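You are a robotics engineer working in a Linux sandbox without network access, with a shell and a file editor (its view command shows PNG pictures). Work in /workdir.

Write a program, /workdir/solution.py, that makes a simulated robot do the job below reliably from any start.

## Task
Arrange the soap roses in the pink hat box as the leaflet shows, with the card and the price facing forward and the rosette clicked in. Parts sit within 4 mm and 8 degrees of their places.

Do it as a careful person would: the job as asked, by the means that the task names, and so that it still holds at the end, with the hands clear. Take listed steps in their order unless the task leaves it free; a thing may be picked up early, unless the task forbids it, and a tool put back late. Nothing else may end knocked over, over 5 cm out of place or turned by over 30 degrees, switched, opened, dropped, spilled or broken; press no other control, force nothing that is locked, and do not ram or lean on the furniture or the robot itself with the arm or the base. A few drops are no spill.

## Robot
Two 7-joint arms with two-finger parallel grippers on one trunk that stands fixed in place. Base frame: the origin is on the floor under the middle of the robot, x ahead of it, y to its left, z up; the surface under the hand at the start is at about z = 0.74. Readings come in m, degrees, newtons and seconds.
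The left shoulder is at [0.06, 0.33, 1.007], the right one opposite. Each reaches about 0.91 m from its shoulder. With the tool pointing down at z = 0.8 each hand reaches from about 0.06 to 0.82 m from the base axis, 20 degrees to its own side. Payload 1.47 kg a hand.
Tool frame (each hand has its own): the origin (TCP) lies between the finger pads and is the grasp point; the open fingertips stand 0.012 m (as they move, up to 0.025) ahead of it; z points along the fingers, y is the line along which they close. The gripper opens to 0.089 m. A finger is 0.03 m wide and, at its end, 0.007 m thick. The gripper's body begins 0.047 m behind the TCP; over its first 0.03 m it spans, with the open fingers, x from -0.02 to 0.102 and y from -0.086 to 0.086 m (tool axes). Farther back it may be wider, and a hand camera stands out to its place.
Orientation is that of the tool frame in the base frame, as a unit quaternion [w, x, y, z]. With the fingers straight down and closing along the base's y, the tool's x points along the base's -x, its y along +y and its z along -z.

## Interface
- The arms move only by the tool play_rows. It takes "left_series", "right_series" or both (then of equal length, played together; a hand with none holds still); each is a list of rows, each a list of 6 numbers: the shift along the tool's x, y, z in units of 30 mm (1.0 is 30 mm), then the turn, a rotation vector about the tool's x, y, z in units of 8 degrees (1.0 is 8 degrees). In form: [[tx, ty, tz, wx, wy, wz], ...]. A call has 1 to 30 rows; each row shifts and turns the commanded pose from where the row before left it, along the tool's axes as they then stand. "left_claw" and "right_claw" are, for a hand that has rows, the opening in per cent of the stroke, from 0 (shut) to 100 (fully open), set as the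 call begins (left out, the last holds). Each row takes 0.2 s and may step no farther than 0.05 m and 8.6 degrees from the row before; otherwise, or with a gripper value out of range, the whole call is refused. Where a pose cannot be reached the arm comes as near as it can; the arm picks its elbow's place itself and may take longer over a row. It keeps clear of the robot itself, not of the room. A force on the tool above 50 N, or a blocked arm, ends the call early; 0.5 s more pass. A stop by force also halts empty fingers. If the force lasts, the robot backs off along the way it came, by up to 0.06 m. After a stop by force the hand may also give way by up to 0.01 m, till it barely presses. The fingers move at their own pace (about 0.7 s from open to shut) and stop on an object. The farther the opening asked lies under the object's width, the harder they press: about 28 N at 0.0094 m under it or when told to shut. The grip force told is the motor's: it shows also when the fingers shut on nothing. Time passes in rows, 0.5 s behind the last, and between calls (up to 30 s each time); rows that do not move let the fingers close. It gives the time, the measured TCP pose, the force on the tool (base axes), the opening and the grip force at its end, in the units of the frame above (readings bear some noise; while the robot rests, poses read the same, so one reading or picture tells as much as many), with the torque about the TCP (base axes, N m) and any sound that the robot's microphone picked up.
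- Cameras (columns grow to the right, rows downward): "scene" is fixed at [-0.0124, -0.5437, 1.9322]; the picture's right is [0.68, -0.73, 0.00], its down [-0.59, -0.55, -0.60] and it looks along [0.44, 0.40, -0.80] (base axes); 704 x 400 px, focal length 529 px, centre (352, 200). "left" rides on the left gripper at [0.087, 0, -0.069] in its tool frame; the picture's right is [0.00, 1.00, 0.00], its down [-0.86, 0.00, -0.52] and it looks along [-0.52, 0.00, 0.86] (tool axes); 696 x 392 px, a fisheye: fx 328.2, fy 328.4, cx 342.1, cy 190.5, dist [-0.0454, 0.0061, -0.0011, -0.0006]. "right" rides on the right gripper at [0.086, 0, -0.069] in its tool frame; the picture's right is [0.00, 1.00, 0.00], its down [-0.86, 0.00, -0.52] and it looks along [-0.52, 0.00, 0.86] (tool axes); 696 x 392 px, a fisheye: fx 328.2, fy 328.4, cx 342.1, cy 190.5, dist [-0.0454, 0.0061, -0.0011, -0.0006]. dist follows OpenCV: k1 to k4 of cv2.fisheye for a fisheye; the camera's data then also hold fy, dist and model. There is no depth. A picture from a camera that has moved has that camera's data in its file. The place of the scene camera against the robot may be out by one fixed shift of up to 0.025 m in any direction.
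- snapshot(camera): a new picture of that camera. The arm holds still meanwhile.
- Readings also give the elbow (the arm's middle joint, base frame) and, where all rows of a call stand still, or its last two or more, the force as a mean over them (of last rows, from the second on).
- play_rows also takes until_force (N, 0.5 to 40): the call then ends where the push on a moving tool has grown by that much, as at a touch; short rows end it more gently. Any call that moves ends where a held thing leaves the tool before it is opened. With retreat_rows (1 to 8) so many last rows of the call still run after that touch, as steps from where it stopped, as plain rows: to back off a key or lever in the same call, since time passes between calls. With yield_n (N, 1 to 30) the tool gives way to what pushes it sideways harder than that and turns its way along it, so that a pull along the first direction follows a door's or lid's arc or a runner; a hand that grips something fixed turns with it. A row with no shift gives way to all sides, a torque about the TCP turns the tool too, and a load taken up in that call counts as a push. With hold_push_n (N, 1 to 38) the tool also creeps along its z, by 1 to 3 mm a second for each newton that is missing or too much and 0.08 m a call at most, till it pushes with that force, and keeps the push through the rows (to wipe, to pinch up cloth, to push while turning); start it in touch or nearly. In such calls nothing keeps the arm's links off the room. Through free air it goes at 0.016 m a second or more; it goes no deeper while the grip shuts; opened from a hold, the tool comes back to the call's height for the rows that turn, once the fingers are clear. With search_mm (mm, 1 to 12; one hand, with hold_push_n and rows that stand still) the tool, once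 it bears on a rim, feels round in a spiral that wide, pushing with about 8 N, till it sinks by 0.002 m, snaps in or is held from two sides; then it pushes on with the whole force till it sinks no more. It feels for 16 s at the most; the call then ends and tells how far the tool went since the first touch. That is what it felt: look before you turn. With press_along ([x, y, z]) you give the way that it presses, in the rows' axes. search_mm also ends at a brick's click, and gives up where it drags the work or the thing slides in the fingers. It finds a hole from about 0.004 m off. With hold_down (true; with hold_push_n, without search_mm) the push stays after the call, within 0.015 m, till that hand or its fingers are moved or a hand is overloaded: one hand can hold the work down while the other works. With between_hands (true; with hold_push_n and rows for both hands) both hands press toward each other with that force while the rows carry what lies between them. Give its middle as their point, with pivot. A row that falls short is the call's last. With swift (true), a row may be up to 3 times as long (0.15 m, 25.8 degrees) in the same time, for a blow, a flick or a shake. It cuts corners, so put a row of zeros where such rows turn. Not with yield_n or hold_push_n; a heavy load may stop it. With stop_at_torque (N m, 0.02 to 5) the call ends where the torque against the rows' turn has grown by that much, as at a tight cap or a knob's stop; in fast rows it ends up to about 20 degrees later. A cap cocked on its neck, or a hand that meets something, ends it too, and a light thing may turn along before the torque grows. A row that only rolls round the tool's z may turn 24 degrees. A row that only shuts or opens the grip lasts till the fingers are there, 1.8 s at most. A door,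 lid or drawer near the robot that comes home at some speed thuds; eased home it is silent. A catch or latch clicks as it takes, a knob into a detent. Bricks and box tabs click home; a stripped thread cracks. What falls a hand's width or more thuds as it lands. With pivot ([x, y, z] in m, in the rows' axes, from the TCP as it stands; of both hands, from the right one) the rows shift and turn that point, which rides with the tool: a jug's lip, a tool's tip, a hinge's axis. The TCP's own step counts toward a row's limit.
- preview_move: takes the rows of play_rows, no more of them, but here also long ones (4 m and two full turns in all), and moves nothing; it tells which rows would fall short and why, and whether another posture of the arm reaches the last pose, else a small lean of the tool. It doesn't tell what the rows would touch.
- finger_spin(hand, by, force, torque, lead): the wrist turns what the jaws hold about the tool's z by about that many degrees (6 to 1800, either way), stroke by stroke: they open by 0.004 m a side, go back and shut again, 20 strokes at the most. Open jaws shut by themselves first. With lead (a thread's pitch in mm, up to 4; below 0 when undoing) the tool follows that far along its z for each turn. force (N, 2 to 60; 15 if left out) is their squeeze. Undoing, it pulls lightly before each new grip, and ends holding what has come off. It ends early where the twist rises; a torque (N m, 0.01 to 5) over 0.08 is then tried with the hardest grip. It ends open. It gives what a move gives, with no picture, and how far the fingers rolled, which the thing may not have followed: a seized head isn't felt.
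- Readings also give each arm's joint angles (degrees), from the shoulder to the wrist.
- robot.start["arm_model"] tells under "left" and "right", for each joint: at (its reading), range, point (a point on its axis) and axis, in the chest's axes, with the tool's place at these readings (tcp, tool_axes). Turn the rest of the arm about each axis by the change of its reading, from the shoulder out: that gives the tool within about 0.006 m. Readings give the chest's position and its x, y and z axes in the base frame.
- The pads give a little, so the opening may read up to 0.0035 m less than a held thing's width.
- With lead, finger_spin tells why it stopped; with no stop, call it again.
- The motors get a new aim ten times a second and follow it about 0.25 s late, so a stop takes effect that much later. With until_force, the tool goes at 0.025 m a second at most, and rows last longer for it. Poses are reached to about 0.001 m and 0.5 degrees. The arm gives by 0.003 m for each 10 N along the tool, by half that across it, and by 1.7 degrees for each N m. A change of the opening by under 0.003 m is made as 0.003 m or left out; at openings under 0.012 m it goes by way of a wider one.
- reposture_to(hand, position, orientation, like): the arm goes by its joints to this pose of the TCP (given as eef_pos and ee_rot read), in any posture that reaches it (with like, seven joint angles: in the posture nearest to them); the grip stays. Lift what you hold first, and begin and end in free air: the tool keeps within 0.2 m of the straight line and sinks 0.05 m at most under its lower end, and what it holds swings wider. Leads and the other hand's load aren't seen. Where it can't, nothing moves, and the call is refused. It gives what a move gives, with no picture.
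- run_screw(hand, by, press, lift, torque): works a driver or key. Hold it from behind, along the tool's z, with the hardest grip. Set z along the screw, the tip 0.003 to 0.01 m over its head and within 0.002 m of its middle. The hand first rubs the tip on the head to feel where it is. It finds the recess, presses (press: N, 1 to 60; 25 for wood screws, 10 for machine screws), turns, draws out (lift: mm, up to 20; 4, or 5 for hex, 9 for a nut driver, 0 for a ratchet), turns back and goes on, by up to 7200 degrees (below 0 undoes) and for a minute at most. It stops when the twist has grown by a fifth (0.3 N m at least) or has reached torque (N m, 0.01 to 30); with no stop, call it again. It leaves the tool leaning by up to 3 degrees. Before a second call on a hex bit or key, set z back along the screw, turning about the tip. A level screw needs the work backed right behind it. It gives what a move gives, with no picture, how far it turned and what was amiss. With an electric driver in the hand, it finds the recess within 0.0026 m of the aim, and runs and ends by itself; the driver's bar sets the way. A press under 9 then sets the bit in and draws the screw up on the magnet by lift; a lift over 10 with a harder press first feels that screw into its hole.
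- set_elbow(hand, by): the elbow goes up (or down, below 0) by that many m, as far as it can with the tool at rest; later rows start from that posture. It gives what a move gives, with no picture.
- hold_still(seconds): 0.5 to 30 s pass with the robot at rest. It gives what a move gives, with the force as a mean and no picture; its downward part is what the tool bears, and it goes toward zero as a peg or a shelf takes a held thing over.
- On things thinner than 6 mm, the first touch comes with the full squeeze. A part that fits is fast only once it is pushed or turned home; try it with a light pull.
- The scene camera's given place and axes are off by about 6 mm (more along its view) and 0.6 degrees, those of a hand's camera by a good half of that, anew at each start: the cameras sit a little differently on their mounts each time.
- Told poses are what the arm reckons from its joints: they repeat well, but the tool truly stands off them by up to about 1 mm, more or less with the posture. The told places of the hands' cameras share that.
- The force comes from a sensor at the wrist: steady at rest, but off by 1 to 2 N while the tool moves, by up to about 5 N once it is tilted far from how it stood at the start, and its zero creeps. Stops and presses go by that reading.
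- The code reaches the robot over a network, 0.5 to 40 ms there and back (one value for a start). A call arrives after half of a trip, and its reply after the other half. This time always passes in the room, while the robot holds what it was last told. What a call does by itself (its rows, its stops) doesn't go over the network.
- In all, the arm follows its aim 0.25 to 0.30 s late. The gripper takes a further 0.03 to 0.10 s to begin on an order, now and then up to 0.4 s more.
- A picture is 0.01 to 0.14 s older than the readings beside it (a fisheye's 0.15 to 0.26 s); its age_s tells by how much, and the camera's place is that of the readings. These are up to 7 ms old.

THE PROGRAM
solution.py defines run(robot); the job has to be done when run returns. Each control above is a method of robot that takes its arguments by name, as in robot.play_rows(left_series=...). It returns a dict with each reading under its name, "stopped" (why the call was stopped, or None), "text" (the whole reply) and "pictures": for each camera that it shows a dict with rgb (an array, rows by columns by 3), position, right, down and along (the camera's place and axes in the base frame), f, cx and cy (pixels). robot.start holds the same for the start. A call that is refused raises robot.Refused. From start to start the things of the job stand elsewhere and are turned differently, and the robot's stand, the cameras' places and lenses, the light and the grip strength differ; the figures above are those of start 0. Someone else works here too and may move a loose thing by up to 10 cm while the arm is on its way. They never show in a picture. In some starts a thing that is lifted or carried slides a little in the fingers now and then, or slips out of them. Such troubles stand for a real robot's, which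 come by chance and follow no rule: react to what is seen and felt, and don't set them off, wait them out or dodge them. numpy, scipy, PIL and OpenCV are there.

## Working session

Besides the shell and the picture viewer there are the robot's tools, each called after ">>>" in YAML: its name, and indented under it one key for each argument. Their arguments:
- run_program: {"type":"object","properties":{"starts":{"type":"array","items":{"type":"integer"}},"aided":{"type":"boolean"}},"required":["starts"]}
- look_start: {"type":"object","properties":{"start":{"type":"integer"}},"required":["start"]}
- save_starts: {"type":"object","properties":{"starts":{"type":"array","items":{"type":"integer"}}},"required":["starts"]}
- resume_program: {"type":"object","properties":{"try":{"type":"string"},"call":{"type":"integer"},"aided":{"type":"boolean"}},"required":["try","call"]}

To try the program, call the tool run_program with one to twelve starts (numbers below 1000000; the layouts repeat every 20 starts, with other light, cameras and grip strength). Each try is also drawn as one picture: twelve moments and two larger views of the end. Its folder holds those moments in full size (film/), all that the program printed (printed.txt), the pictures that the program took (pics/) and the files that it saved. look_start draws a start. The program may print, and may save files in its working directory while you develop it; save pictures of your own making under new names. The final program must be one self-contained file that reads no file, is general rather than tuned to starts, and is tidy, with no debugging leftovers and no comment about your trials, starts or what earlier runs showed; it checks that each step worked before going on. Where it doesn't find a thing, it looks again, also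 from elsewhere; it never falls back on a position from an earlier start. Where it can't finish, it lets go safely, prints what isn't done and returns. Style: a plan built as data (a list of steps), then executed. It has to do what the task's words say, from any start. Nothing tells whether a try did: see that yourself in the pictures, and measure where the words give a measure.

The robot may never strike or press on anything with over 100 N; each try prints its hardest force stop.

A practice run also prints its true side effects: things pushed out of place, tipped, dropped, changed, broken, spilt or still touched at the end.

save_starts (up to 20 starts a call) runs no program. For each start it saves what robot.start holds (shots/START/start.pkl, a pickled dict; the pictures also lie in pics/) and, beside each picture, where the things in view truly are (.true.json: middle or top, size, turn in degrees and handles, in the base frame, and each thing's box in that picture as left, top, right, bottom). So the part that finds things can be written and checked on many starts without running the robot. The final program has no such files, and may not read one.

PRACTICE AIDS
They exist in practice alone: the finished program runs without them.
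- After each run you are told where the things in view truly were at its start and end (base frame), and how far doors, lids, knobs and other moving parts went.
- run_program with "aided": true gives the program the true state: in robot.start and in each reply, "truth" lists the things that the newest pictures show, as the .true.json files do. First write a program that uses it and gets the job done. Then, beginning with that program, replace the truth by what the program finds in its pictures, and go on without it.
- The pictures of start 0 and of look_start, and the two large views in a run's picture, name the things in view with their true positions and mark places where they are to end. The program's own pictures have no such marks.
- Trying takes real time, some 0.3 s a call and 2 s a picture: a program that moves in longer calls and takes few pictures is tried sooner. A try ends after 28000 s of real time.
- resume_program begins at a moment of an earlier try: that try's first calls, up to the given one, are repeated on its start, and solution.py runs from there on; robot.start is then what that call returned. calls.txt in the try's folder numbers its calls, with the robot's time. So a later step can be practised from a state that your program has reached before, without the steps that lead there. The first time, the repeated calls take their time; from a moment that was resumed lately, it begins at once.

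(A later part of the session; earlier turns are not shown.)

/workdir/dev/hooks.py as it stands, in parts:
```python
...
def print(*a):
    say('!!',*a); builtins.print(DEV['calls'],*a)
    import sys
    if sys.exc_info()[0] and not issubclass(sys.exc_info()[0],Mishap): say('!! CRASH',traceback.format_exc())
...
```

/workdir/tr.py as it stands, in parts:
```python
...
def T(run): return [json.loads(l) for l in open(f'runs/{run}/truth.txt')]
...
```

```bash
cd /workdir && cat src/50_arm.py; cat dev/e_sheets.py dev/hooks.py
```

```text
# ---------------------------------------------------------------- the arms

class Mishap(Exception):
    """Something went wrong that looking again and another try may mend."""


class NoWay(Mishap):
    """An arm cannot get to a pose."""


def gripper_balls(width):
    pad, tip = width / 2, reach(width)
    finger = np.r_[balls(0.0035, [-0.0125, -0.004, 0.004, 0.0125], [pad + 0.0035], [tip - 0.0035, tip - 0.011]),
                   balls(0.0065, [-0.0095, 0, 0.0095], [pad + 0.0065], tip - np.array([0.018, 0.028, 0.038])),
                   balls(0.012, [0], [pad + 0.014], [tip - 0.05]), balls(0.012, [0], [pad + 0.04], [tip - 0.07])]
    return np.r_[finger, finger * [1, -1, 1, 1], balls(0.028, [0], [-0.028, 0, 0.028], [-0.075]),
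                 balls(0.022, [0.055, 0.092], [0], [-0.08]), balls(0.025, [-0.038], [0], [-0.1]),
                 balls(0.043, [0], [0], [-0.12, -0.16, -0.2, -0.24])]


@cache
def vantages():
    """Directions to look along, and for each the tool's pose with the camera at the origin."""
    ways = np.concatenate([unit(ring(np.sin(a), n, -np.cos(a))) for a, n in zip(np.radians([0, 17, 33, 48, 63, 80]), [1, 6, 12, 12, 12, 12])])
    aimed = frame(R=turn(X, -10)) @ inverse(CAMERA)
    return np.repeat(ways, 12, 0), np.concatenate([frame(R=axes(way, Y + 0.1 * X)) @ spins(12) @ aimed for way in ways])


def slants(count):
    """Turns of the tool with its fingers along each of so many of the steepest of those directions."""
    return np.concatenate([frame(R=axes(way, Y + 0.1 * X)) @ spins(12) for way in vantages()[0][:12 * count:12]])


@dataclass
class Move:
    """A way for the tool: its poses, the joint angles at the first, how awkward it is and which option it was."""
    poses: np.ndarray
    q: np.ndarray
    cost: float
    option: int


class Arm:
    def __init__(self, robot, name, scene):
        self.robot, self.name, self.scene = robot, name, scene
        self.side = 1 if name == 'left' else -1
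        self.kinematics = Kinematics(robot.start['arm_model'][name], np.array(robot.start['chest position']))
        self.camera = Camera()
        self.other = self.load = self.held_at = self.grip = None
        self.heard, self.touched, self.barred, self.trail = '', False, [], []
        self.read(robot.start)
        self.aim, self.asked = self.pose, STROKE
        self.rest = frame([0.3, 0.44 * self.side, 1.08], axes(-Z, X))
        # The robot's own parts that may be in the way: its platform, the camera's pole and the other arm's column.
        self.trunk = [block((-0.5, 0.16), (-0.46, 0.46), (0, TABLE)), Solid(frame([-0.09, 0, 1.3]), (0.12, 0.7)),
                      Solid(frame([0.06, -0.33 * self.side, 0.9]), (0.17, 0.2))]

    @property
    def pads(self):
        return self.pose @ frame((reach(self.width) - 0.008) * Z)

    def read(self, reply):
        w, *v = reply[self.name + '_ee_rot']
        self.pose = frame(reply[self.name + '_eef_pos'] + self.camera.shift, Rotation.from_quat([*v, w]).as_matrix())
        self.q = np.radians(reply[self.name + '_joint angles'])
        self.width, self.force = reply[self.name + '_grip_width'], np.array(reply[self.name + '_wrist_force'])
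        self.heard += str(reply.get('heard') or '')
        if self.load:
            self.load.pose = self.pose @ self.held_at

    def correct(self, shift):
        """From now on this much is added to the arm's told positions."""
        self.aim = self.pose = shifted(self.pose, shift - self.camera.shift)
        self.camera.shift = shift

    def note(self, reply):
        """Takes in the reply to a call; gives why the call was stopped, if it was."""
        stopped = reply.get('stopped') or ''
        for arm in (self.other, self):
            arm.read(reply)
        for arm in (self, self.other):
            if arm.load and ('left the tool' in stopped or arm.width < arm.grip.feels[0]):
                self.aim = self.pose
                raise Mishap(f'the {arm.lose().name} slipped out of the fingers')
        return stopped

    @contextmanager
    def as_if(self, move):
        """Lets plans be made as if the arm stood where the move begins."""
        def stand(pose, q):
            self.pose, self.q, self.load.pose = pose, q, pose @ self.held_at

        real = self.pose, self.q
        stand(move.poses[0], move.q)
        yield
        stand(*real)

    def hold(self, thing, grip):
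        self.load, self.grip, self.held_at, thing.held = thing, grip, inverse(self.pose) @ thing.pose, grip.part

    def lose(self):
        thing, self.load = self.load, None
        thing.held = ''
        self.scene.forget(thing)
        return thing

    # ---- clearance

    def balls(self):
        """Spheres that fill the gripper and its load, in the tool frame."""
        load = [part.balls(self.held_at) for part in SOLIDS[self.load.kind]] if self.load else []
        return np.concatenate([gripper_balls(self.width), *load])

    def links(self, q):
        """Points in the elbow's housing and along the forearm."""
        _, directions, joints = self.kinematics.forward(q)
        share = np.linspace(0, 1, 7)[:, None]
        elbow = joints[:, None, 3] + directions[:, None, 3] * [[-0.055], [0.055]]
        return np.concatenate([joints[:, None, 2], elbow, joints[:, None, 3] * (1 - share) + joints[:, None, 4] * share, joints[:, None, 6]], 1)

    def distance(self, points, ignore=()):
        """How far the points are from the bench's things, the trunk and the other arm."""
        flat, other = points.reshape(-1, 3), self.other
        spheres = np.r_[carry_balls(other.pose, gripper_balls(other.width)), np.c_[other.links(other.q[None])[0], [0.055] * 11]]
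        gaps = self.scene.distance(flat, (*ignore, self.load))
        near = np.flatnonzero(flat[:, 0] < 0.3)
        gaps[near] = np.min([gaps[near]] + [part.distance(flat[near]) for part in self.trunk], 0)
        near = np.flatnonzero(cdist(flat, spheres[::8, :3]).min(1) < (0 if other in ignore else 0.25))
        gaps[near] = np.minimum(gaps[near], (cdist(flat[near], spheres[:, :3]) - spheres[:, 3]).min(1, initial=1))
        return gaps.reshape(points.shape[:-1])

    def clearance(self, poses, spheres, ignore=()):
        """The room round the spheres at each pose; the gripper's bulk also stays above the wooden racks."""
        points = carry(poses, spheres[:, :3])
        over_racks = np.where((spheres[:, 2] < -0.03) & (points[..., 0] > 0.22), points[..., 2] - TABLE - RACKS, np.inf)
        return (np.minimum(self.distance(points, ignore), over_racks) - spheres[:, 3]).min(1)

    def link_clearance(self, q, ignore=()):
        return self.distance(self.links(q), ignore).min(1) - 0.05

    # ---- planning

    def choose(self, paths, costs, needs, near=None, ignore=()):
        """The least awkward of the paths that the arm can follow; needs gives each pose's spheres and least clearance."""
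        near = self.q if near is None else near
        for pose in self.barred:
            costs = costs + 5 * ((norm(paths[:, 0, :3, 3] - pose[:3, 3]) < 0.04) & (apart(paths[:, 0], pose) < 25))
        order = np.argsort(costs)[:min(700, np.isfinite(costs).sum())]
        if not len(order):
            return None
        room = np.min([self.clearance(paths[order, k], spheres, ignore) - least for k, (spheres, least) in enumerate(needs)], 0)
        costs = costs.copy()
        costs[order] += 1.5 * ramp(room, 0.008, 0)
        order = sorted(order[room > 0], key=costs.__getitem__)
        best = None
        for batch in (order[k:k + 60] for k in range(0, len(order), 60)):
            if best and best.cost < costs[batch[0]] + 0.6:
                break
            first, reached = self.kinematics.solve(paths[batch, 0])
            batch, first = np.array(batch)[reached], first[reached]
            if not len(batch):
                continue
            q, strain = first, 0
            for poses in paths[batch].swapaxes(0, 1):
                q, reached = self.kinematics.follow(poses, q, steps=8)
                ends = ramp(np.minimum(q - self.kinematics.low, self.kinematics.high - q), 0.3, 0).sum(1)
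                strain = np.maximum(strain, np.where(reached & (self.link_clearance(q, ignore) > 0.005), ends, np.inf))
            total = costs[batch] + strain + 0.15 * np.abs(first - near).max(1) + 0.3 * np.abs(first[:, 2])
            k = total.argmin()
            if total[k] < (best.cost if best else np.inf):
                best = Move(paths[batch[k]], first[k], total[k], batch[k])
        return best

    def sweep(self, start, end):
        """The joint angles and the tool's poses on the straight way between two postures."""
        q = np.linspace(start, end, 3 + int(np.abs(end - start).max() / 0.06))
        return q, self.kinematics.forward(q)[0]

    def route(self, goal):
        """The shortest list of postures that leads to the goal through free air."""
        spheres = self.balls()

        def room(start, end):
            q, poses = self.sweep(start, end)
            return np.minimum(self.clearance(poses, spheres), self.link_clearance(q) + 0.01)

        def above(q):
            pose = self.kinematics.forward(q[None])[0][0]
            back = unit((self.kinematics.shoulder - pose[:3, 3]) * [1, 1, 0])
            away = unit((pose[:3, 3] - self.other.pose[:3, 3]) * [1, 1, 0])
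            lifts = [0.06 * Z, 0.14 * Z, 0.08 * Z + 0.06 * back, 0.16 * Z + 0.12 * back, -0.1 * pose[:3, 2],
                     0.1 * self.side * Y, 0.08 * away + 0.02 * Z]
            raised, reached = self.kinematics.follow(np.array([shifted(pose, lift) for lift in lifts]), np.tile(q, (len(lifts), 1)))
            return [[]] + [[q] for q in raised[reached]]

        least = min(0.018, room(self.q, self.q)[0] - 0.001, room(goal, goal)[0] - 0.001)
        if room(self.q, goal).min() > least:
            return [goal]
        between = self.kinematics.solve([shifted(self.rest, [0.05, -self.side * y, 0.04]) for y in (0, 0.2)])[0]
        between[:, 6] = (self.q[6] + goal[6]) / 2
        ways = [[self.q, *a, *b, *c, goal] for a, b, c in itertools.product(above(self.q), [[], *between[:, None]], above(goal))]
        ways += [[self.q, *self.trail[:k + 1], goal] for k in range(len(self.trail))]
        clear = {}
        for way in sorted(ways[1:], key=lambda way: (norm(np.diff(way, axis=0)) + 0.2).sum()):
            for leg in zip(way, way[1:]):
                key = np.r_[leg].tobytes()
                if key not in clear:
                    clear[key] = room(*leg).min() > least
                if not clear[key]:
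                    break
            else:
                return way[1:]
        return None

    # ---- moving

    def play(self, poses, guard=None, **options):
        """Takes the tool through the poses, a row each and till a touch if guarded; gives why it was stopped, if it was."""
        for part in np.array_split(poses, -(-len(poses) // 30)):
            steps = inverse(np.r_[[self.aim], part[:-1]]) @ part
            rows = np.c_[steps[:, :3, 3] / 0.03, np.degrees(Rotation.from_matrix(steps[:, :3, :3]).as_rotvec()) / 8]
            options |= {'until_force': guard} if guard else {}
            stopped = self.note(self.robot.play_rows(**{self.name + '_series': rows.tolist()}, **options))
            # Rows start from the commanded pose. The measured one stands for it, unless the tool may be pressing on something.
            self.aim = part[-1] if guard and not stopped else self.pose
            if stopped:
                break
        self.touched = bool(stopped)
        return stopped

    def reposture(self, pose, q):
        x, y, z, w = Rotation.from_matrix(pose[:3, :3]).as_quat().tolist()
        stopped = self.note(self.robot.reposture_to(hand=self.name, position=(pose[:3, 3] - self.camera.shift).tolist(),
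                                                    orientation=[w, x, y, z], like=np.degrees(q).tolist()))
        self.aim = self.pose
        return stopped

    def swing(self, goal, pose=None):
        """Goes straight by the joints, in short pieces and by rows where that is refused; tells whether it kept to that way."""
        self.trail = [self.q, *self.trail[:5]]
        q, poses = self.sweep(self.q, goal)
        rows = np.max([norm(np.diff(poses[:, :3, 3], axis=0)) / 0.04, apart(poses[1:], poses[:-1]) / 7,
                       np.abs(np.diff(q, axis=0)).max(1) / 0.12], 0)
        rows = np.r_[0, np.cumsum(rows + 1e-6)]
        shares = np.interp(np.linspace(0, rows[-1], 2 + int(rows[-1]))[1:], rows, np.linspace(0, 1, len(q)))
        q = self.q + shares[:, None] * (goal - self.q)
        poses = self.kinematics.forward(q)[0]
        poses[-1] = poses[-1] if pose is None else pose
        for piece in np.array_split(np.arange(len(q)), -(-len(q) // 11)):
            try:
                stopped = self.reposture(poses[piece[-1]], q[piece[-1]])
            except self.robot.Refused:
                stopped = self.play(poses[piece])
            if stopped:
                raise Mishap(f'the {self.name} arm was stopped on its way: {stopped}')
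            if np.abs(self.q - q[piece[-1]]).max() > 0.7 or norm(self.pose[:3, 3] - poses[piece[-1], :3, 3]) > 0.006:
                return False
        return apart(self.pose, poses[-1]) < 3

    def travel(self, move):
        """Takes the tool through free air to where the move begins."""
        pose = move.poses[0]
        if norm(pose[:3, 3] - self.aim[:3, 3]) < 0.025 and apart(pose, self.aim) < 15 and np.abs(move.q - self.q).max() < 1:
            self.slide(pose)
            return
        self.barred.append(pose)
        for _ in range(2):
            if not (way := self.route(move.q)):
                break
            if all(self.swing(q, pose if q is way[-1] else None) for q in way):
                self.barred.pop()
                return
        raise NoWay(f'the {self.name} arm found no free way')

    def attain(self, plan, purpose):
        """Goes to where the planned move begins; plans anew if there is no way to there."""
        for _ in range(6):
            if move := plan():
                with suppress(NoWay):
                    self.travel(move)
                    return move
        raise Mishap(f'the {self.name} hand has no room to {purpose}')

    def go(self, pose):
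        q, reached = self.kinematics.solve(pose)
        if not reached[0]:
            raise Mishap(f'the {self.name} arm cannot reach a pose')
        self.travel(Move(pose[None], q[0], 0, 0))

    def park(self):
        if norm(self.pose[:3, 3] - self.rest[:3, 3]) > 0.01:
            self.go(self.rest)

    def slide(self, target, guard=None, pace=0.025):
        """Moves the tool straight, so far a row and till a touch if guarded; gives how far short of the target it ends."""
        step = inverse(self.aim) @ target
        step = np.r_[step[:3, 3], Rotation.from_matrix(step[:3, :3]).as_rotvec()]
        count = min(1 + int(max(norm(step[:3]) / pace, np.degrees(norm(step[3:])) / 7)), 30)
        self.play(self.aim @ nudges(np.linspace(0, 1, count + 1)[1:, None] * step), guard)
        return norm(self.pose[:3, 3] - target[:3, 3])

    def probe(self, target, guard=5.0):
        """Slides so slowly that a touch does not shift the load in the fingers."""
        return self.slide(target, guard, pace=0.001)

    def claw(self, width):
        if width != self.asked:
            self.asked = width
            self.note(self.robot.play_rows(**{self.name + '_series': [[0] * 6], self.name + '_claw': 100 * width / STROKE}))

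    def let_go(self):
        thing, self.load = self.load, None
        if thing is not self.other.load:
            thing.held = ''
        if self.width > self.asked + 0.012:
            # A squeezed thing would jump if it were set free at once.
            self.claw(self.width - 0.004)
        self.claw(self.grip.loose)

    def look(self):
        self.note(self.robot.hold_still(seconds=0.5))
        return Picture(self.robot.snapshot(camera=self.name)['pictures'][self.name], self.camera, self.width)

    def view(self, target, wishes, like=None, ignore=(), distance=0.17, unlike=None):
        """A picture of the target, taken as nearly along one of the wished directions as may be, and unlike a given picture."""
        pose, q = (like.poses[0], like.q) if like else (self.pose, self.q)
        ways, tools = vantages()
        ranges = np.repeat([distance, distance + 0.05], len(ways))
        ways = np.r_[ways, ways]
        tools = shifted(np.r_[tools, tools], target - ranges[:, None] * ways)
        hidden = self.distance(target - np.arange(0.035, 0.15, 0.012)[:, None] * ways[:, None], ignore).min(1)
        costs = (angle(ways[:, None], np.array(wishes)).min(1) / 22) ** 2 + apart(tools, pose) / 100 \
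            + 10 * (ranges - distance) + 3 * ramp(hidden, 0.012, 0) + np.maximum(-tools[:, 0, 2], 0)
        if unlike:
            costs += 10 * ramp(angle(ways, target - unlike.eye), 42, 25)
        if norm(self.other.pose[:3, 3] - target) < 0.15:
            wrists = tools[:, 1, 3] - 0.2 * tools[:, 1, 2]
            costs += 4 * ramp(self.side * (wrists - target[1]), 0.1, -0.02)
        self.attain(lambda: self.choose(tools[:, None], costs, [(self.balls(), 0.015)], q), 'look')
        return self.look()
PLAN=[p for p in PLAN if p.stage not in (3,4,6,7)]
_n=Counter()
def _rule(job,t,part,rng):
    _n[t.kind]+=1
    if t.kind in SHEETS and _n[t.kind]==1: return unit((job.box.at-t.at)*[1,1,0]+rng.normal(0,.1,3)*[1,1,0])*rng.uniform(.01,.06)+rng.uniform(0,.04)*Z
_fumbles(_rule)
TRIES=3

# ================= dev hooks
import time, pickle, traceback, builtins, json
_tl=open('truth.txt','w')
np.set_printoptions(precision=4,suppress=True,linewidth=220)
DEV=dict(n=0,calls=0,t=0,t0=time.time(),truth=[],rt=0.0,job=None,pics=[],first=0)
_log=open('log.txt','w')
def say(*a):
    builtins.print('[%d %.0fs %.0fr]'%(DEV['calls'],DEV['t'],time.time()-DEV['t0']),*a,file=_log,flush=True)
def print(*a):
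    say('!!',*a); builtins.print(DEV['calls'],*a)
    import sys
    if sys.exc_info()[0] and not issubclass(sys.exc_info()[0],Mishap): say('!! CRASH',traceback.format_exc())
class Spy:
    def __init__(s,r): s.r=r; s.start=r.start; s.Refused=r.Refused
    def __getattr__(s,k):
        def f(**a):
            t0=time.time()
            try: r=getattr(s.r,k)(**a)
            except s.Refused as e: say('REFUSED',k,str(e)[:100],{q:np.round(v,3).tolist() if q!='hand' else v for q,v in a.items() if 'series' not in q},DEV.get(a.get('hand'))); raise
            finally: DEV['calls']+=1; DEV['rt']+=time.time()-t0
            DEV['t']=r.get('t',DEV['t'])
            for h in ('left','right'): DEV[h]=r.get(h+'_joint angles',DEV.get(h))
            if r.get('truth'): DEV['truth']=r['truth']; _tl.write(json.dumps([DEV['calls'],DEV['t'],r['truth']],default=list)+'\n'); _tl.flush()
            DEV['box']=next((t for t in r.get('truth') or [] if t['name']=='pink hat box'),DEV.get('box'))
            for q in r:
                if 'leant' in q: say('!! LEANT',q)
            if r.get('stopped') or r.get('heard'): say('  stop:',k,str(r.get('stopped')).split(': ')[-1][:40],r.get('heard'),r.get('left_wrist_force'),r.get('right_wrist_force'))
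            return r
        return f
def _wrap(cls,name,after=None,before=None):
    f=getattr(cls,name)
    def g(s,*a,**k):
        if before: before(s,*a,**k)
        r=f(s,*a,**k)
        if after: after(s,r,*a,**k)
        return r
    setattr(cls,name,g)
def _overlay(S,pose):
    out=[]
    for p in S.patches:
        im=np.ascontiguousarray(p.picture.read(p.picture.rgb,p.points)[:,:,::-1]); g=np.clip(p.gain[0]*127+128,0,255).astype(np.uint8); two=[]
        for im in (np.clip(im*1.3,0,255).astype(np.uint8),cv2.cvtColor(g,cv2.COLOR_GRAY2BGR)):
            for coat,col in list(zip(S.coats,((255,255,0),(0,255,255),(255,0,0))))[::-1]:
                for b in coat.bodies: cv2.polylines(im,[cv2.convexHull(np.round(p.project(pose[None],b)[0]*16).astype(np.int32))],True,col,1,cv2.LINE_AA,4)
            two.append(im)
        out.append(np.vstack(two))
    return np.hstack(out)
def _err(p):
    if not DEV['truth']: return ''
    t=min(DEV['truth'],key=lambda t:norm(np.array(t['centre'])-p)); return 'true-est %s %s'%(t['name'],((np.array(t['centre'])-p)*1000).round(1))
_wrap(Scene,'learn_heights',lambda s,r,*a: say('  wall',s.wall))
def _fit(s,r,pose,slack,about=None,rounds=22):
    if rounds<21: return
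    d=inverse(pose)@r; DEV['n']+=1; name='fit_%04d_%d.jpg'%(DEV['calls'],DEV['n'])
    say('  fit',name,s.coats[-1].colour,'at',r[:3,3],'moved',(d[:3,3]*1000).round(1),np.degrees(Rotation.from_matrix(d[:3,:3]).as_rotvec()).round(1),'match',s.match(r).T.round(2).tolist(),_err(r[:3,3]))
    cv2.imwrite(name,_overlay(s,r))
    if DEV.get('keep'): pickle.dump(dict(pics=[_pic(p.picture) for p in s.patches],pose=r,start=pose,about=about,slack=slack,colours=[c.colour for c in s.coats]),open(name[:-4]+'.pkl','wb'))
def _pic(p):
    q=object.__new__(Picture); d={k:v for k,v in p.__dict__.items() if k in ('opening','told','focal','centre','lens','size')}
    return dict(d,png=cv2.imencode('.png',p.rgb)[1],offset=p.camera.offset,shift=p.camera.shift,wood=p.camera.wood)
_wrap(Sight,'fit',_fit)
def _slide(s,r,target,guard=None,pace=1):
    if r>0.002 or pace<.01: say('  slide',s.name,guard,'to',target[:3,3],'short %.1f'%(r*1000),'ang %.1f'%apart(s.pose,target))
_wrap(Arm,'slide',_slide)
_wrap(Arm,'claw',lambda s,r,w: abs(s.width-w)>.0006 and say('  claw',s.name,w,s.width))
def _swing(s,r,goal,pose=None):
    e=s.kinematics.forward(np.array([s.q,goal]))[2][:,3]
    if not r or norm(e[0]-e[1])>.12 or abs(s.q[6]-goal[6])>.7: say('  swing off',s.name,r,np.degrees(s.q-goal).round(),'elbow',(e[0]-e[1]).round(2),'q',np.degrees(s.q).round())
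_wrap(Arm,'swing',_swing)
_wrap(Job,'plan_transfer',lambda s,r,place,things: say('PLAN',place.kind,place.colour,place.pose[:2,3],r and (r.thing.at,'up' if r.thing.upright else 'lying',r.arm.name,r.grip.part,r.grip.opened,round(r.cost,1))))
_wrap(Job,'measure_box',lambda s,r,*a,**k: say('  box',r[1:],((r[0][:3,3]-s.box.at)*1000).round(1),'%.2f'%wrap(azimuth(r[0][:3,0])-azimuth(s.box.pose[:3,0]))))
_wrap(Job,'take_stock',lambda s,r,*a,**k: say('STOCK',*['\n   %s %s %.2f %s'%(t.name,t.at.round(3),t.score,'^'*bool(t.upright)) for t in s.scene.things if not t.place]))
_wrap(Job,'track_box',lambda s,r,*a,**k: say('  TRACK',r,s.box.at,'%.1f'%azimuth(s.box.pose[:3,0])))
_wrap(Job,'shows',lambda s,r,t,p: (not r or t.kind!='rose') and say('  shows',t.name,len(p),r,t.at))
_wrap(Job,'set_down',None,lambda s,arm: say('SETDOWN',arm.name,arm.load.name))
_wrap(Job,'feel_in',lambda s,r,arm,place,tool: say('  feel',r,'f',arm.force,'h %.1f'%((arm.pose[2,3]-tool[2,3])*1000)))
_wrap(Job,'drag',lambda s,r,arm,sheet,way,swing: say('  dragged to',sheet.at,'az %.0f'%azimuth(sheet.pose[:3,2]),'f',arm.force),
      lambda s,arm,sheet,way,swing: say('DRAG',sheet.name,sheet.at,'az %.0f tilt %.0f'%(azimuth(sheet.pose[:3,2]),angle(sheet.pose[:3,0],Z)),'level %.3f'%way[0,2],'swing %.0f'%swing,'via',way[::4,:2].round(2).tolist(),_err(sheet.at)))
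_wrap(Job,'shove',None,lambda s,t: say('SHOVE',t.name,t.at))
_wrap(Scene,'learn_heights',lambda s,r,*a: say('  edge',s.edge))
def _drops(rule):
    """rule(thing, grip part, random) -> number of moves after which it is dropped, or None"""
    st=dict(left=None,rng=None)
    def armed(s,r,arm,thing,grip):
        st['rng']=st['rng'] or np.random.default_rng(int(abs(arm.robot.start['left_eef_pos'][0])*1e4)+DEV.get('seed',0)+int(arm.robot.start['pictures']['left']['f']*100))
        st['left']=rule(thing,grip.part,st['rng']); st['arm']=arm
    def moved(s,r,*a,**k):
        if st['left'] is not None and s is st['arm'] and s.load and not s.other.load:
            st['left']-=1
            if st['left']<=0:
                st['left']=None; say('DROP',s.load.name,s.load.at); w=s.asked
                s.robot.play_rows(**{s.name+'_series':[[0]*6],s.name+'_claw':100*s.grip.loose/STROKE+15})
                s.note(s.robot.play_rows(**{s.name+'_series':[[0]*6],s.name+'_claw':100*w/STROKE}))
    _wrap(Job,'close_on',armed); _wrap(Arm,'play',moved); _wrap(Arm,'reposture',moved)
def _fumbles(rule):
    """rule(thing, grip part, random) -> None or the shift after the lift at which it is dropped"""
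    st=dict(rng=None)
    def lifted(s,r,arm,thing,grip,move):
        st['rng']=st['rng'] or np.random.default_rng(DEV.get('seed',0)+int(arm.robot.start['pictures']['left']['f']*100))
        by=rule(s,thing,grip.part,st['rng'])
        if by is None: return
        arm.slide(shifted(arm.aim,by)); say('DROP',thing.name,thing.at); w=arm.asked
        arm.robot.play_rows(**{arm.name+'_series':[[0]*6],arm.name+'_claw':100*grip.loose/STROKE+15})
        arm.note(arm.robot.play_rows(**{arm.name+'_series':[[0]*6],arm.name+'_claw':100*w/STROKE}))
    _wrap(Job,'pick_up',lifted)
def _audit(s):
    if s.holder or not s.box or DEV.get('audited'): return
    DEV['audited']=1
    try:
        arm=s.nearest_arm(s.box.at); arm.other.park(); f,l=s.box.pose[:3,0],s.box.pose[:3,1]
        P=[arm.view(s.box.at+.06*Z+.04*f,[-.8*f+.3*l-Z],distance=.24),arm.view(s.box.at+.06*Z+.03*f,[-Z],distance=.26)]
        cv2.imwrite('audit.jpg',np.vstack([p.rgb[:,130:570,::-1] for p in P]))
        say('AUDIT box az %.0f'%azimuth(f))
    except Mishap as e: say('audit',e)
PLAN.insert(-1,Step(8.5,'audit',_audit))
_cal=calibrate
def calibrate(*a):
    r=_cal(*a); say('CAL',r,a[0].offset[:3,3]*1000); return r
_run=run
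def run(robot):
    try: _run(Spy(robot))
    except Exception: print(traceback.format_exc())
    import resource; print('end: sim %.0f s, real %.0f s, of it robot %.0f s, %d MB'%(DEV['t'],time.time()-DEV['t0'],DEV['rt'],resource.getrusage(resource.RUSAGE_SELF).ru_maxrss//1024))
```

```bash
cd /workdir && cat t5.py | head -50; cat tr.py | head -40; ls runs/041_start123 | head -20; tail -c 2500 runs/041_start123/truth.txt
```

```text
from tr import T
import numpy as np,sys,glob
for f in sys.argv[1:]:
  for run in sorted(glob.glob(f'runs/{f}*')):
    try: tr=T(run[5:])
    except: continue
    hist={}; ris=None
    for c,t,th in tr:
        for x in th:
            if 'riser' in x['name']: ris=x
        for x in th:
            if 'red' in x['name'] and .858<x['centre'][2]<.864 and ris and ris['centre'][2]>.83:
                d=(np.array(x['centre'])-ris['centre'])[:2]*1000
                a=np.degrees(np.arctan2(d[1],d[0]))-ris['yaw']; k=int(round((a+90)/72))%5
                h=np.radians(ris['yaw']-90+72*k); e=np.array([np.cos(h),np.sin(h)]); off=(d@e-36,d@[-e[1],e[0]])
                H=hist.setdefault(k,[])
                if not H or H[-1][1]!=x['tilt'] or 0: H.append((round(t),x['tilt'],tuple(np.round(off,1).tolist())))
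                hist[k,'end']=(round(t),x['tilt'],tuple(np.round(off,1).tolist()))
    print(run,ris and ris['yaw'])
    for k in range(5):
        if k in hist: print('  ',k,[(a,b) for a,b,c in hist[k][:7]],hist[k][0][2],'END',hist[k,'end'])
import json,sys,glob,collections,numpy as np
def T(run): return [json.loads(l) for l in open(f'runs/{run}/truth.txt')]
if __name__=='__main__':
    for f in sorted(glob.glob('runs/02[01]_*')):
        L=T(f[5:]); h=collections.defaultdict(list)
        for n,t,tr in L:
            for k in tr:
                if 'rose' in k['name'] and k.get('tilt',0)<20 and k['centre'][2]<.87:
                    key=(round(k['centre'][2],3),); h[key].append((k.get('tilt',0),round(k['centre'][0],2),round(k['centre'][1],2)))
        print(f[5:],{k[0]:dict(collections.Counter(x[0] for x in set(v))) for k,v in sorted(h.items()) if len(v)>8})
audit.jpg
calls.txt
film
film.png
fit_0138_1.jpg
fit_0138_1.pkl
fit_0156_2.jpg
fit_0156_2.pkl
fit_0178_3.jpg
fit_0178_3.pkl
fit_0190_4.jpg
fit_0190_4.pkl
fit_0196_5.jpg
fit_0196_5.pkl
fit_0213_6.jpg
fit_0213_6.pkl
fit_0224_7.jpg
fit_0224_7.pkl
fit_0245_8.jpg
fit_0245_8.pkl
 0.905]}, {"name": "red soap rose", "centre": [0.661, 0.067, 0.861], "size": [0.04, 0.039, 0.082], "yaw": -121.0, "tilt": 8, "foot_top_z": [0.817, 0.906]}]]
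[1072, 1645.7, [{"name": "pink hat box", "centre": [0.625, 0.038, 0.781], "size": [0.197, 0.211, 0.082], "yaw": -78.0, "tilt": 0, "foot_top_z": [0.74, 0.822]}, {"name": "green foam riser", "centre": [0.632, 0.039, 0.839], "size": [0.103, 0.104, 0.058], "yaw": -79.0, "tilt": 0, "foot_top_z": [0.81, 0.868]}, {"name": "pink soap rose", "centre": [0.622, -0.036, 0.827], "size": [0.04, 0.039, 0.082], "yaw": 120.0, "tilt": 5, "foot_top_z": [0.784, 0.87]}, {"name": "cream soap rose", "centre": [0.642, 0.119, 0.827], "size": [0.04, 0.039, 0.082], "yaw": -156.0, "tilt": 5, "foot_top_z": [0.784, 0.87]}, {"name": "pink soap rose", "centre": [0.687, 0.097, 0.827], "size": [0.04, 0.039, 0.082], "yaw": -64.0, "tilt": 5, "foot_top_z": [0.784, 0.87]}, {"name": "cream soap rose", "centre": [0.577, -0.02, 0.827], "size": [0.04, 0.039, 0.082], "yaw": 60.0, "tilt": 5, "foot_top_z": [0.783, 0.87]}, {"name": "pink soap rose", "centre": [0.705, 0.005, 0.827], "size": [0.04, 0.039, 0.082], "yaw": -24.0, "tilt": 5, "foot_top_z": [0.784, 0.87]}, {"name": "cream soap rose", "centre": [0.559, 0.073, 0.827], "size": [0.04, 0.039, 0.082], "yaw": 35.0, "tilt": 5, "foot_top_z": [0.784, 0.87]}, {"name": "pink soap rose", "centre": [0.553, 0.023, 0.827], "size": [0.04, 0.039, 0.082], "yaw": 43.0, "tilt": 5, "foot_top_z": [0.784, 0.87]}, {"name": "cream soap rose", "centre": [0.71, 0.053, 0.827], "size": [0.04, 0.039, 0.082], "yaw": -119.0, "tilt": 5, "foot_top_z": [0.784, 0.87]}, {"name": "pink soap rose", "centre": [0.591, 0.109, 0.827], "size": [0.04, 0.039, 0.082], "yaw": 74.0, "tilt": 5, "foot_top_z": [0.784, 0.87]}, {"name": "cream soap rose", "centre": [0.673, -0.03, 0.827], "size": [0.04, 0.039, 0.082], "yaw": -46.0, "tilt": 5, "foot_top_z": [0.784, 0.87]}, {"name": "red soap rose", "centre": [0.668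, 0.02, 0.861], "size": [0.04, 0.039, 0.082], "yaw": -47.0, "tilt": 8, "foot_top_z": [0.818, 0.905]}, {"name": "red soap rose", "centre": [0.625, -0.002, 0.861], "size": [0.04, 0.039, 0.082], "yaw": 101.0, "tilt": 8, "foot_top_z": [0.817, 0.906]}, {"name": "red soap rose", "centre": [0.61, 0.074, 0.861], "size": [0.04, 0.039, 0.082], "yaw": -110.0, "tilt": 8, "foot_top_z": [0.817, 0.905]}, {"name": "red soap rose", "centre": [0.661, 0.067, 0.861], "size": [0.04, 0.039, 0.082], "yaw": -121.0, "tilt": 8, "foot_top_z": [0.817, 0.906]}]]
```

```bash
cd /workdir && cat src/17_things.py src/15_const.py src/40_scene.py
```

```text
# ---------------------------------------------------------------- the things' shapes
# A loose thing's z axis points to the end that goes into its place, its x axis out of its face.

def lathe(*profile):
    """The corners of a convex body round the z axis, from its radii and their heights."""
    return np.concatenate([ring(radius, 12, z) for radius, z in profile])


def price_end(grown):
    """The part of the price that stands out of the fingers, grown by this much at its edges."""
    return [grid([-0.0008, 0.0008], [-half - grown, half + grown], [0.008, end + grown]) for half, end in ((0.021, 0.028), (0.015, 0.058))]


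@dataclass
class Coat:
    """Convex bodies of one colour. Pixels of the hiding colours tell nothing about them."""
    colour: str
    bodies: list
    weight: float = 1.0
    hiding: tuple = ()


@dataclass
class Solid:
    """A block with these half sizes; with two of them, a cylinder's radius and half height."""
    pose: np.ndarray
    half: tuple

    def distance(self, points):
        p = np.abs((points - self.pose[:3, 3]) @ self.pose[:3, :3])
        if len(self.half) == 2:
            p = np.stack([np.hypot(p[..., 0], p[..., 1]), p[..., 2]], -1)
        p = p - self.half
        return norm(np.maximum(p, 0)) + np.minimum(p.max(-1), 0)

    def balls(self, pose):
        """Spheres that fill it, in the frame in which its thing has this pose."""
        half = np.r_[self.half[0], self.half][-3:]
        radius = max(half.min(), 0.005)
        filling = balls(radius, *[np.linspace(-1, 1, int(np.ceil(h / radius))) * max(h - radius, 0) for h in half])
        return carry_balls(pose @ self.pose, filling)


def rod(radius, low, high):
    return Solid(frame((low + high) / 2 * Z), (radius, (high - low) / 2))


def block(*ranges):
    return Solid(frame(np.mean(ranges, 1)), tuple(np.ptp(ranges, axis=1) / 2))


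def balls(radius, *ranges):
    """Spheres on a grid, each a row of x, y, z and radius."""
    return grid(*ranges, [radius])


def carry_balls(T, spheres):
    return np.c_[carry(T, spheres[:, :3]), spheres[:, 3]]


SHEETS = ('card', 'price')
STEM = [lathe((0.0025, 0.0), (0.0025, 0.0395), (0.0012, 0.041)), lathe((0.0026, 0.002), (0.0055, -0.004))]
HEAD = [lathe((0.008, -0.008), (0.0165, -0.014), (0.0195, -0.023), (0.0185, -0.034), (0.013, -0.040))]
POST = [grid([-0.0027, 0.014], [-0.0045, 0.0045], [-0.005, 0.005]), lathe((0.003, 0.005), (0.003, 0.0205), (0.0014, 0.0225))]
SATIN = [lathe((0.016, 0.0125), (0.0246, 0.019), (0.0246, 0.0255), (0.013, 0.032))[:, ::-1] - 0.0055 * Z]
CARD = [grid([-0.001, 0.001], [-0.028, 0.028], [-0.019, 0.019])]
STICK = [lathe((0.0013, 0.022), (0.0013, 0.095))]
PRICE = [grid([-0.0008, 0.0008], [-0.021, 0.021], [-0.014, 0.028])]
TAB = [grid([-0.0008, 0.0008], [-0.015, 0.015], [0.028, 0.058])]

SOLIDS = {
    'box': [rod(BOX_RADIUS + 0.002, TABLE - FOAM, RIM), block((0.095, 0.114), (-0.05, -0.03), (-0.022, 0.006)),
            block((0.088, 0.106), (0.027, 0.066), (-0.022, 0.006))],
    'riser': [rod(RISER_RADIUS, -RISER_HEIGHT, 0), rod(0.008, 0, TUBE)],
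    'rose': [rod(0.02, -0.039, -0.008), rod(0.003, -0.008, 0.041)],
    'rosette': [Solid(frame([0.023, 0, -0.0055], axes(X, Z)), (0.024, 0.008)), block((-0.003, 0.015), (-0.005, 0.005), (-0.005, 0.022))],
    'price': [block((-0.001, 0.001), (-0.021, 0.021), (-0.014, 0.058))],
    'card': [block((-0.001, 0.001), (-0.028, 0.028), (-0.019, 0.019)), rod(0.002, 0.019, 0.097)],
}

# The two wooden boards that the parts come on: their holes as seen from above, and their bodies.
PLATE = block((-0.131, 0.131), (-0.1, 0.1), (0, 0.008))
RACK_ROWS, RACK_HOLES = 0.0673 * np.array([1.5, 0.5, -0.5, -1.5]), 0.0673 * np.array([-1, 0, 1])
RACK_BARS = [block((x - 0.0155, x + 0.0155), (-0.093, 0.093), (0, RACKS)) for x in RACK_ROWS]
HOLDERS = np.array([[0.030, -0.065, 0], [-0.035, -0.062, 0], [-0.094, -0.061, 0]])
BOARDS = [(grid(RACK_ROWS, RACK_HOLES, [0]), [PLATE, *RACK_BARS]),
          (np.r_[grid(RACK_ROWS[:1], RACK_HOLES, [0]), HOLDERS],
           [PLATE, RACK_BARS[0], *[Solid(frame(at + RACKS / 2 * Z), (0.009, y, RACKS / 2)) for at, y in zip(HOLDERS, (0.009, 0.02, 0.009))]])]


@dataclass(eq=False)
class Thing:
    kind: str
    pose: np.ndarray
    colour: str = ''
    score: float = 0.0
    place: object = None
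    retries: int = 0
    held: str = ''

    @property
    def at(self):
        return self.pose[:3, 3]

    @property
    def upright(self):
        return self.kind == 'riser' or bool(self.pose[2, 2] < -0.9)

    @property
    def name(self):
        return f'{self.colour} {self.kind}'.strip()

    @property
    def solids(self):
        return [Solid(self.pose @ solid.pose, solid.half) for solid in SOLIDS[self.kind]]

    @property
    def coats(self):
        if self.kind == 'rose' and self.held == 'head':
            return [Coat('stem', STEM)]
        if self.kind == 'rose' and (self.held or self.upright):
            return [Coat(self.colour, HEAD, 0.15)]
        if self.kind == 'rose':
            return [Coat('stem', STEM, 1.0, (self.colour,)), Coat(self.colour, HEAD, 0.25, ('stem',))]
        if self.kind == 'rosette':
            bodies = [body * [1, 0.7 if self.held else 1, 1] for body in POST + SATIN]
            return [Coat('satin' if self.held else 'post', bodies[:2]), Coat('satin', bodies, 0.6)]
        if self.kind == 'card' and self.held:
            return [Coat('white', CARD, 0.02, ('satin',)), Coat('line', STICK)]
        if self.kind == 'price' and self.held:
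            # Only its edges count, so that white things behind it do not draw it their way.
            return [Coat('white', price_end(grown), weight, ('satin',)) for grown, weight in ((0, 2), (0.003, -1), (-0.003, -1))]
        if self.kind == 'card':
            return [Coat('white', CARD, 1.0, ('satin',))] if self.upright else [Coat('paper', CARD, 1.0, ('satin',)), Coat('line', STICK)]
        return [Coat('white', PRICE if self.upright else PRICE + TAB, 1.0, ('satin',))]
# ---------------------------------------------------------------- the things' measures (m)

TABLE, RACKS = 0.74, 0.034

# The box's frame: origin in the middle of the foam's top, x to the box's front, z up.
FOAM = TABLE + 0.070
BOX_RADIUS, RIM = 0.0985, 0.012
OUTER_HOLES = ring(0.0775, 10)
KEY_TOP = 0.010
SOCKET = np.array([0.1048, -0.0397, 0.006])
POCKET = np.array([0.1000, 0.0467, 0.006])
POCKET_TOP = POCKET + grid([-0.003, 0.003], [-0.01, 0, 0.01, 0.016], [0])

# The riser's frame: origin in the middle of its top, x to one of its holes.
RISER_RADIUS, RISER_HEIGHT, TUBE = 0.0515, 0.028, 0.030
INNER_HOLES = ring(0.037, 5)

STROKE = 0.089
CAMERA = frame([0.0865, 0, -0.069], axes([-0.517, 0, 0.856], Y))


def reach(width):
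    """How far the fingertips stand ahead of the TCP at this opening."""
    return np.sqrt(0.055 ** 2 - (width / 2 - 0.009) ** 2) - 0.030


def finger_blocks(width):
    """Both fingers as blocks in the tool frame, each given by its ranges in x, y and z."""
    pad, tip = width / 2, reach(width)
    one = [[(-0.016, 0.016), (pad, pad + 0.007), (tip - 0.012, tip)],
           [(-0.016, 0.016), (pad, pad + 0.013), (tip - 0.043, tip - 0.012)],
           [(-0.011, 0.011), (pad, pad + 0.027), (tip - 0.058, tip - 0.040)],
           [(-0.009, 0.009), (0.01, max(pad + 0.045, 0.07)), (-0.062, tip - 0.055)]]
    return one + [[x, (-y[1], -y[0]), z] for x, y, z in one]
# ---------------------------------------------------------------- the bench

CELL, FAR = 0.006, 0.08


class Scene:
    """The known things, and the heights of all the rest on the bench."""

    def __init__(self):
        self.things, self.boards, self.wall, self.edge = [], [], 0.585, 0.0
        self.floor = table_grid(TABLE, CELL)
        self.heights = np.zeros(self.floor.shape[:2])
        self.set_heights(np.clip(1.8 * (self.floor[..., 0] - 0.76), 0.13, 0.3))

    def forget(self, thing):
        self.things = [other for other in self.things if other is not thing or other.kind == 'box']

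    def set_heights(self, heights):
        free = np.arange(68) * CELL >= (heights * (self.floor[..., 0] > 0.25))[..., None]
        self.field = ((ndimage.distance_transform_edt(free) - 0.5) * CELL).astype(np.float32)

    def learn_heights(self, pictures):
        """Finds the left wall and the front edge and carves away what shows bare table; tall things lean back like the leaflet."""
        ahead = np.arange(0.165, 0.26, 0.0005)
        light = vote(pictures, 'lit', grid(ahead, np.arange(-0.43, -0.15, 0.01), [TABLE])).reshape(len(ahead), -1).mean(1)
        self.edge = ahead[ndimage.gaussian_filter1d(light, 4, order=1).argmax()]
        across = np.arange(0.5, 0.7, 0.002)
        wood = vote(pictures, 'warm', grid(np.arange(0.3, 0.7, 0.02), across, [TABLE])).reshape(-1, len(across)).mean(0)
        self.wall = across[np.cumsum(wood - 0.5).argmax()]
        solid = emptiness(pictures, self.floor + 0.008 * Z) < 0.7
        for part in [part for thing in self.things for part in thing.solids]:
            solid &= part.distance(self.floor + (part.pose[2, 3] - TABLE) * Z) > 0.014
        solid &= (self.floor[..., 0] > 0.25) & (self.floor[..., 1] < self.wall - 0.03)
        solid = ndimage.binary_opening(solid, np.ones((3, 3)))
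        labels, count = ndimage.label(solid)
        heights = np.zeros(solid.shape)
        for z in np.arange(0.016, 0.2, 0.008):
            heights[solid] = z
            solid[solid] = emptiness(pictures, self.floor[solid] + z * Z) < 0.7
        heights = ndimage.grey_closing(np.minimum(heights, 0.11), 5)
        for label in np.unique(labels[solid]):
            if (solid & (labels == label)).sum() > 30:
                behind = np.cumsum(np.maximum.accumulate(labels == label, 0), 0) * CELL
                heights = np.maximum(heights, np.minimum(1.8 * behind, 0.3))
                if behind.any(0).sum() * CELL > 0.3:
                    slope = 1.8 * (behind.max(1, keepdims=True) + CELL)
                    heights = np.where(behind > 0, np.minimum(heights, slope), heights)
        self.heights = heights
        self.set_heights(heights)

    def height(self, point):
        """How high the last pictures showed something other than the known things at this point."""
        return ndimage.map_coordinates(self.heights, (point - self.floor[0, 0])[:2, None] / CELL, order=0, mode='nearest')[0]

    def distance(self, points, ignore=()):
        """How far each point is from everything but the ignored things, as far as that is near."""
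        cells = (points - self.floor[0, 0]).T / CELL
        gaps = np.min([ndimage.map_coordinates(self.field, cells, order=1, mode='nearest'),
                       np.maximum(points[:, 2] - TABLE, self.edge - points[:, 0]), self.wall - points[:, 1]], 0)
        for part in self.boards + [part for thing in self.things if thing not in ignore for part in thing.solids]:
            near = np.flatnonzero(cdist(points, part.pose[None, :3, 3])[:, 0] < norm(np.array(part.half)) + FAR)
            gaps[near] = np.minimum(gaps[near], part.distance(points[near]))
        return gaps

    def level(self, point):
        """The height of the bench or of a board's plate under the point."""
        return TABLE + 0.008 * any(part.distance(np.r_[point[:2], TABLE]) < 0.005 for part in self.boards)

    def way(self, start, goal, ignore):
        """Points that lead from the start toward the goal, with as much room as may be from what rises over the start's level."""
        step, steps = 0.01, np.hypot(*np.mgrid[-1:2, -1:2])
        points = table_grid(start[2] + 0.03, step)
        free = self.distance(points.reshape(-1, 3), ignore).reshape(points.shape[:2]) > 0.026
        free &= (points[..., 0] > self.edge + 0.02) & (points[..., 1] > goal[1] - 0.04)
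        toll = 20 * ramp(ndimage.distance_transform_edt(free) * step, 0.04, 0) ** 2
        rest = np.where(norm((points - goal)[..., :2]) < step, 0.0, 1e6)
        for _ in range(150):
            rest = np.minimum(rest, ndimage.grey_erosion(rest, structure=-steps) + toll)
        way = [start]
        while norm((way[-1] - goal)[:2]) > 2 * step and len(way) < 100:
            gaps = norm((points - way[-1])[..., :2]) / step
            way.append(points.reshape(-1, 3)[np.where(gaps < 2.5, rest + 0.9 * gaps, np.inf).argmin()] - 0.03 * Z)
        return np.array([*way, np.r_[goal[:2], start[2]]])
```

View /workdir/start0/pics/000_scene.png

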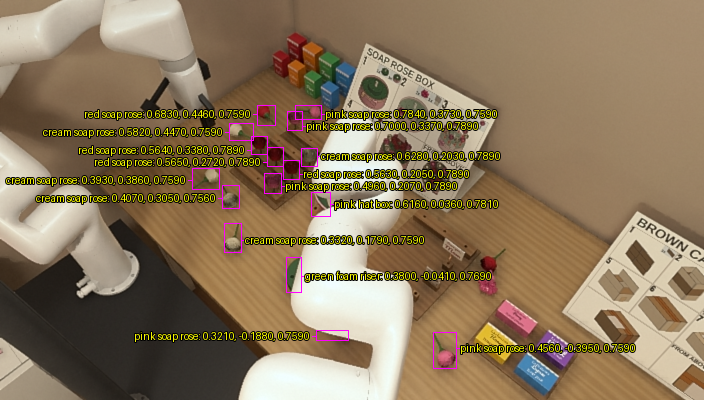

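```bash
cd /workdir && python t5.py 041_start12 2>&1 | cut -c1-200 | head -50; ls start0 start0/pics
```

```text
runs/041_start123 -79.0
   1 [(1557, 4), (1559, 7), (1613, 8)] (3.3, -0.2) END (1646, 8, (5.5, -2.0))
   2 [(1252, 5), (1254, 7), (1342, 8)] (3.8, -0.9) END (1646, 8, (4.7, -2.0))
   3 [(1192, 5), (1194, 8), (1253, 9), (1254, 8)] (2.8, -2.0) END (1646, 8, (4.3, -2.1))
   4 [(1341, 5), (1342, 6), (1343, 8)] (3.4, 0.3) END (1646, 8, (5.3, 2.3))
runs/041_start124 -86.0
   0 [(1499, 4), (1501, 7)] (4.1, 0.2) END (1593, 7, (5.1, 0.1))
   1 [(1418, 6), (1420, 8), (1499, 9), (1500, 8)] (4.5, -0.5) END (1593, 8, (5.5, -1.0))
   3 [(1157, 4), (1158, 5), (1159, 7), (1249, 8), (1250, 9), (1251, 8), (1418, 9)] (3.1, -0.1) END (1593, 8, (5.3, -2.1))
   4 [(1341, 5), (1343, 7), (1418, 9), (1419, 8), (1499, 9), (1500, 8), (1559, 7)] (4.3, 0.3) END (1593, 8, (5.6, 1.5))
runs/041_start125 54.0
   0 [(1280, 7), (1281, 8), (1437, 9), (1438, 8), (1660, 9), (1661, 8)] (4.6, -0.7) END (1750, 8, (5.4, -0.8))
   1 [(1660, 4), (1662, 7), (1729, 8)] (3.4, -0.2) END (1750, 8, (5.6, -0.6))
   2 [(1358, 5), (1360, 6), (1360, 7), (1437, 8)] (3.8, 0.4) END (1750, 8, (4.1, 3.8))
   4 [(1437, 5), (1438, 7), (1513, 8)] (3.9, -1.4) END (1750, 8, (6.1, -0.0))
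runs/041_start126 -90.0
   0 [(1737, 4), (1738, 6), (1738, 7), (1870, 8)] (3.0, 0.3) END (1894, 8, (6.0, -1.0))
   2 [(1512, 5), (1514, 7), (1657, 8)] (4.2, 0.1) END (1894, 8, (5.4, -0.8))
   3 [(1439, 5), (1440, 6), (1441, 7), (1512, 8), (1737, 9), (1738, 8)] (4.2, -0.8) END (1894, 8, (3.9, -3.0))
   4 [(1816, 4), (1816, 5), (1818, 8)] (3.8, 0.4) END (1894, 8, (5.4, 1.3))
runs/041_start127 -89.0
   0 [(1653, 4), (1655, 8)] (4.0, -0.7) END (1774, 8, (6.0, 0.3))
   1 [(1570, 4), (1572, 8), (1653, 9), (1654, 8)] (3.6, -0.1) END (1774, 8, (6.3, -1.7))
   2 [(1406, 6), (1408, 7), (1492, 9), (1494, 8), (1570, 9), (1572, 8), (1653, 9)] (4.3, 1.6) END (1774, 8, (4.5, 1.5))
   3 [(1315, 6), (1317, 7), (1406, 8), (1492, 9), (1494, 8), (1570, 9), (1572, 8)] (4.5, -0.7) END (1774, 8, (3.8, -3.7))
   4 [(1277, 4)] (246.3, -70.8) END (1277, 4, (246.3, -70.8))
runs/041_start128 -22.0
   0 [(1305, 4), (1306, 5), (1307, 8)] (3.6, 0.2) END (1465, 8, (4.9, 0.3))
   1 [(1173, 6), (1174, 7), (1225, 8), (1305, 9), (1307, 8)] (3.8, 0.1) END (1465, 8, (5.7, -1.5))
   2 [(1118, 6), (1119, 7), (1120, 8), (1306, 9), (1307, 8)] (4.8, -0.7) END (1465, 8, (5.1, -2.1))
   3 [(1225, 5), (1227, 7), (1301, 8)] (4.5, -0.2) END (1465, 8, (5.5, -3.1))
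runs/041_start129 -12.0
   1 [(1236, 5), (1237, 6), (1238, 8), (1422, 9), (1422, 8), (1451, 9), (1452, 8)] (4.2, -0.4) END (1623, 8, (5.7, -0.2))
   2 [(1146, 5), (1147, 6), (1149, 7), (1236, 9), (1237, 8), (1422, 9), (1422, 8)] (4.4, -1.4) END (1623, 8, (5.8, -1.3))
   3 [(1321, 7), (1345, 85), (1346, 7), (1422, 8), (1532, 7), (1533, 8)] (4.7, -0.1) END (1623, 8, (6.0, 1.0))
   4 [(1451, 6), (1452, 7), (1453, 8), (1603, 7)] (4.6, 1.4) END (1623, 7, (5.3, 0.7))
start0:
pics

start0/pics:
000_left.json
000_left.png
000_right.json
000_right.png
000_scene.json
000_scene.png
```

```bash
cd /workdir && cat > t40.py <<'E'
from tr import T
import numpy as np,glob,collections
C=collections.Counter(); rack=collections.Counter(); low=[]
for run in sorted(glob.glob('runs/0*_start*')):
    try: tr=T(run[5:])
    except: continue
    if not tr: continue
    seen={}
    for c,t,th in tr:
        for x in th:
            if 'soap rose' not in x['name'] or x['tilt']>20: continue
            z=x['centre'][2]
            if .787<z<.791: rack[x['tilt']]+=1
            if (.8255<z<.8285 or .8595<z<.8625):
                key=(z>.84,round(x['centre'][0]/.02),round(x['centre'][1]/.02))
                seen.setdefault(key,[]).append((round(t),x['tilt']))
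    for key,v in seen.items():
        if v[-1][0]-v[0][0]>60:
            C[key[0],v[-1][1]]+=1
            if v[-1][1]<4: low.append((run[5:],key[0],v[0],v[-1],sorted(set(b for a,b in v))))
print(sorted(C.items())); print(sorted(rack.items())); print(len(low)); [print(l) for l in low[:30]]
E
python t40.py
```

```text
[((False, 1), 1), ((False, 2), 5), ((False, 3), 3), ((False, 4), 20), ((False, 5), 610), ((True, 6), 2), ((True, 7), 18), ((True, 8), 184), ((True, 9), 3)]
[(1, 13), (2, 125461), (3, 48459), (4, 121), (5, 2702), (6, 4685)]
9
('019_start43', False, (376, 2), (506, 2), [2])
('021_start45', False, (1077, 2), (2056, 2), [2])
('021_start47', False, (655, 5), (1235, 1), [1, 5, 6])
('026_start76', False, (523, 2), (1070, 3), [2, 3])
('026_start77', False, (1094, 2), (1392, 2), [2])
('032_start104', False, (1040, 2), (1170, 2), [2])
('038_start119', False, (586, 2), (1166, 2), [2])
('041_start131', False, (626, 2), (1796, 3), [2, 3])
('041_start131', False, (1524, 3), (1681, 3), [3])
```

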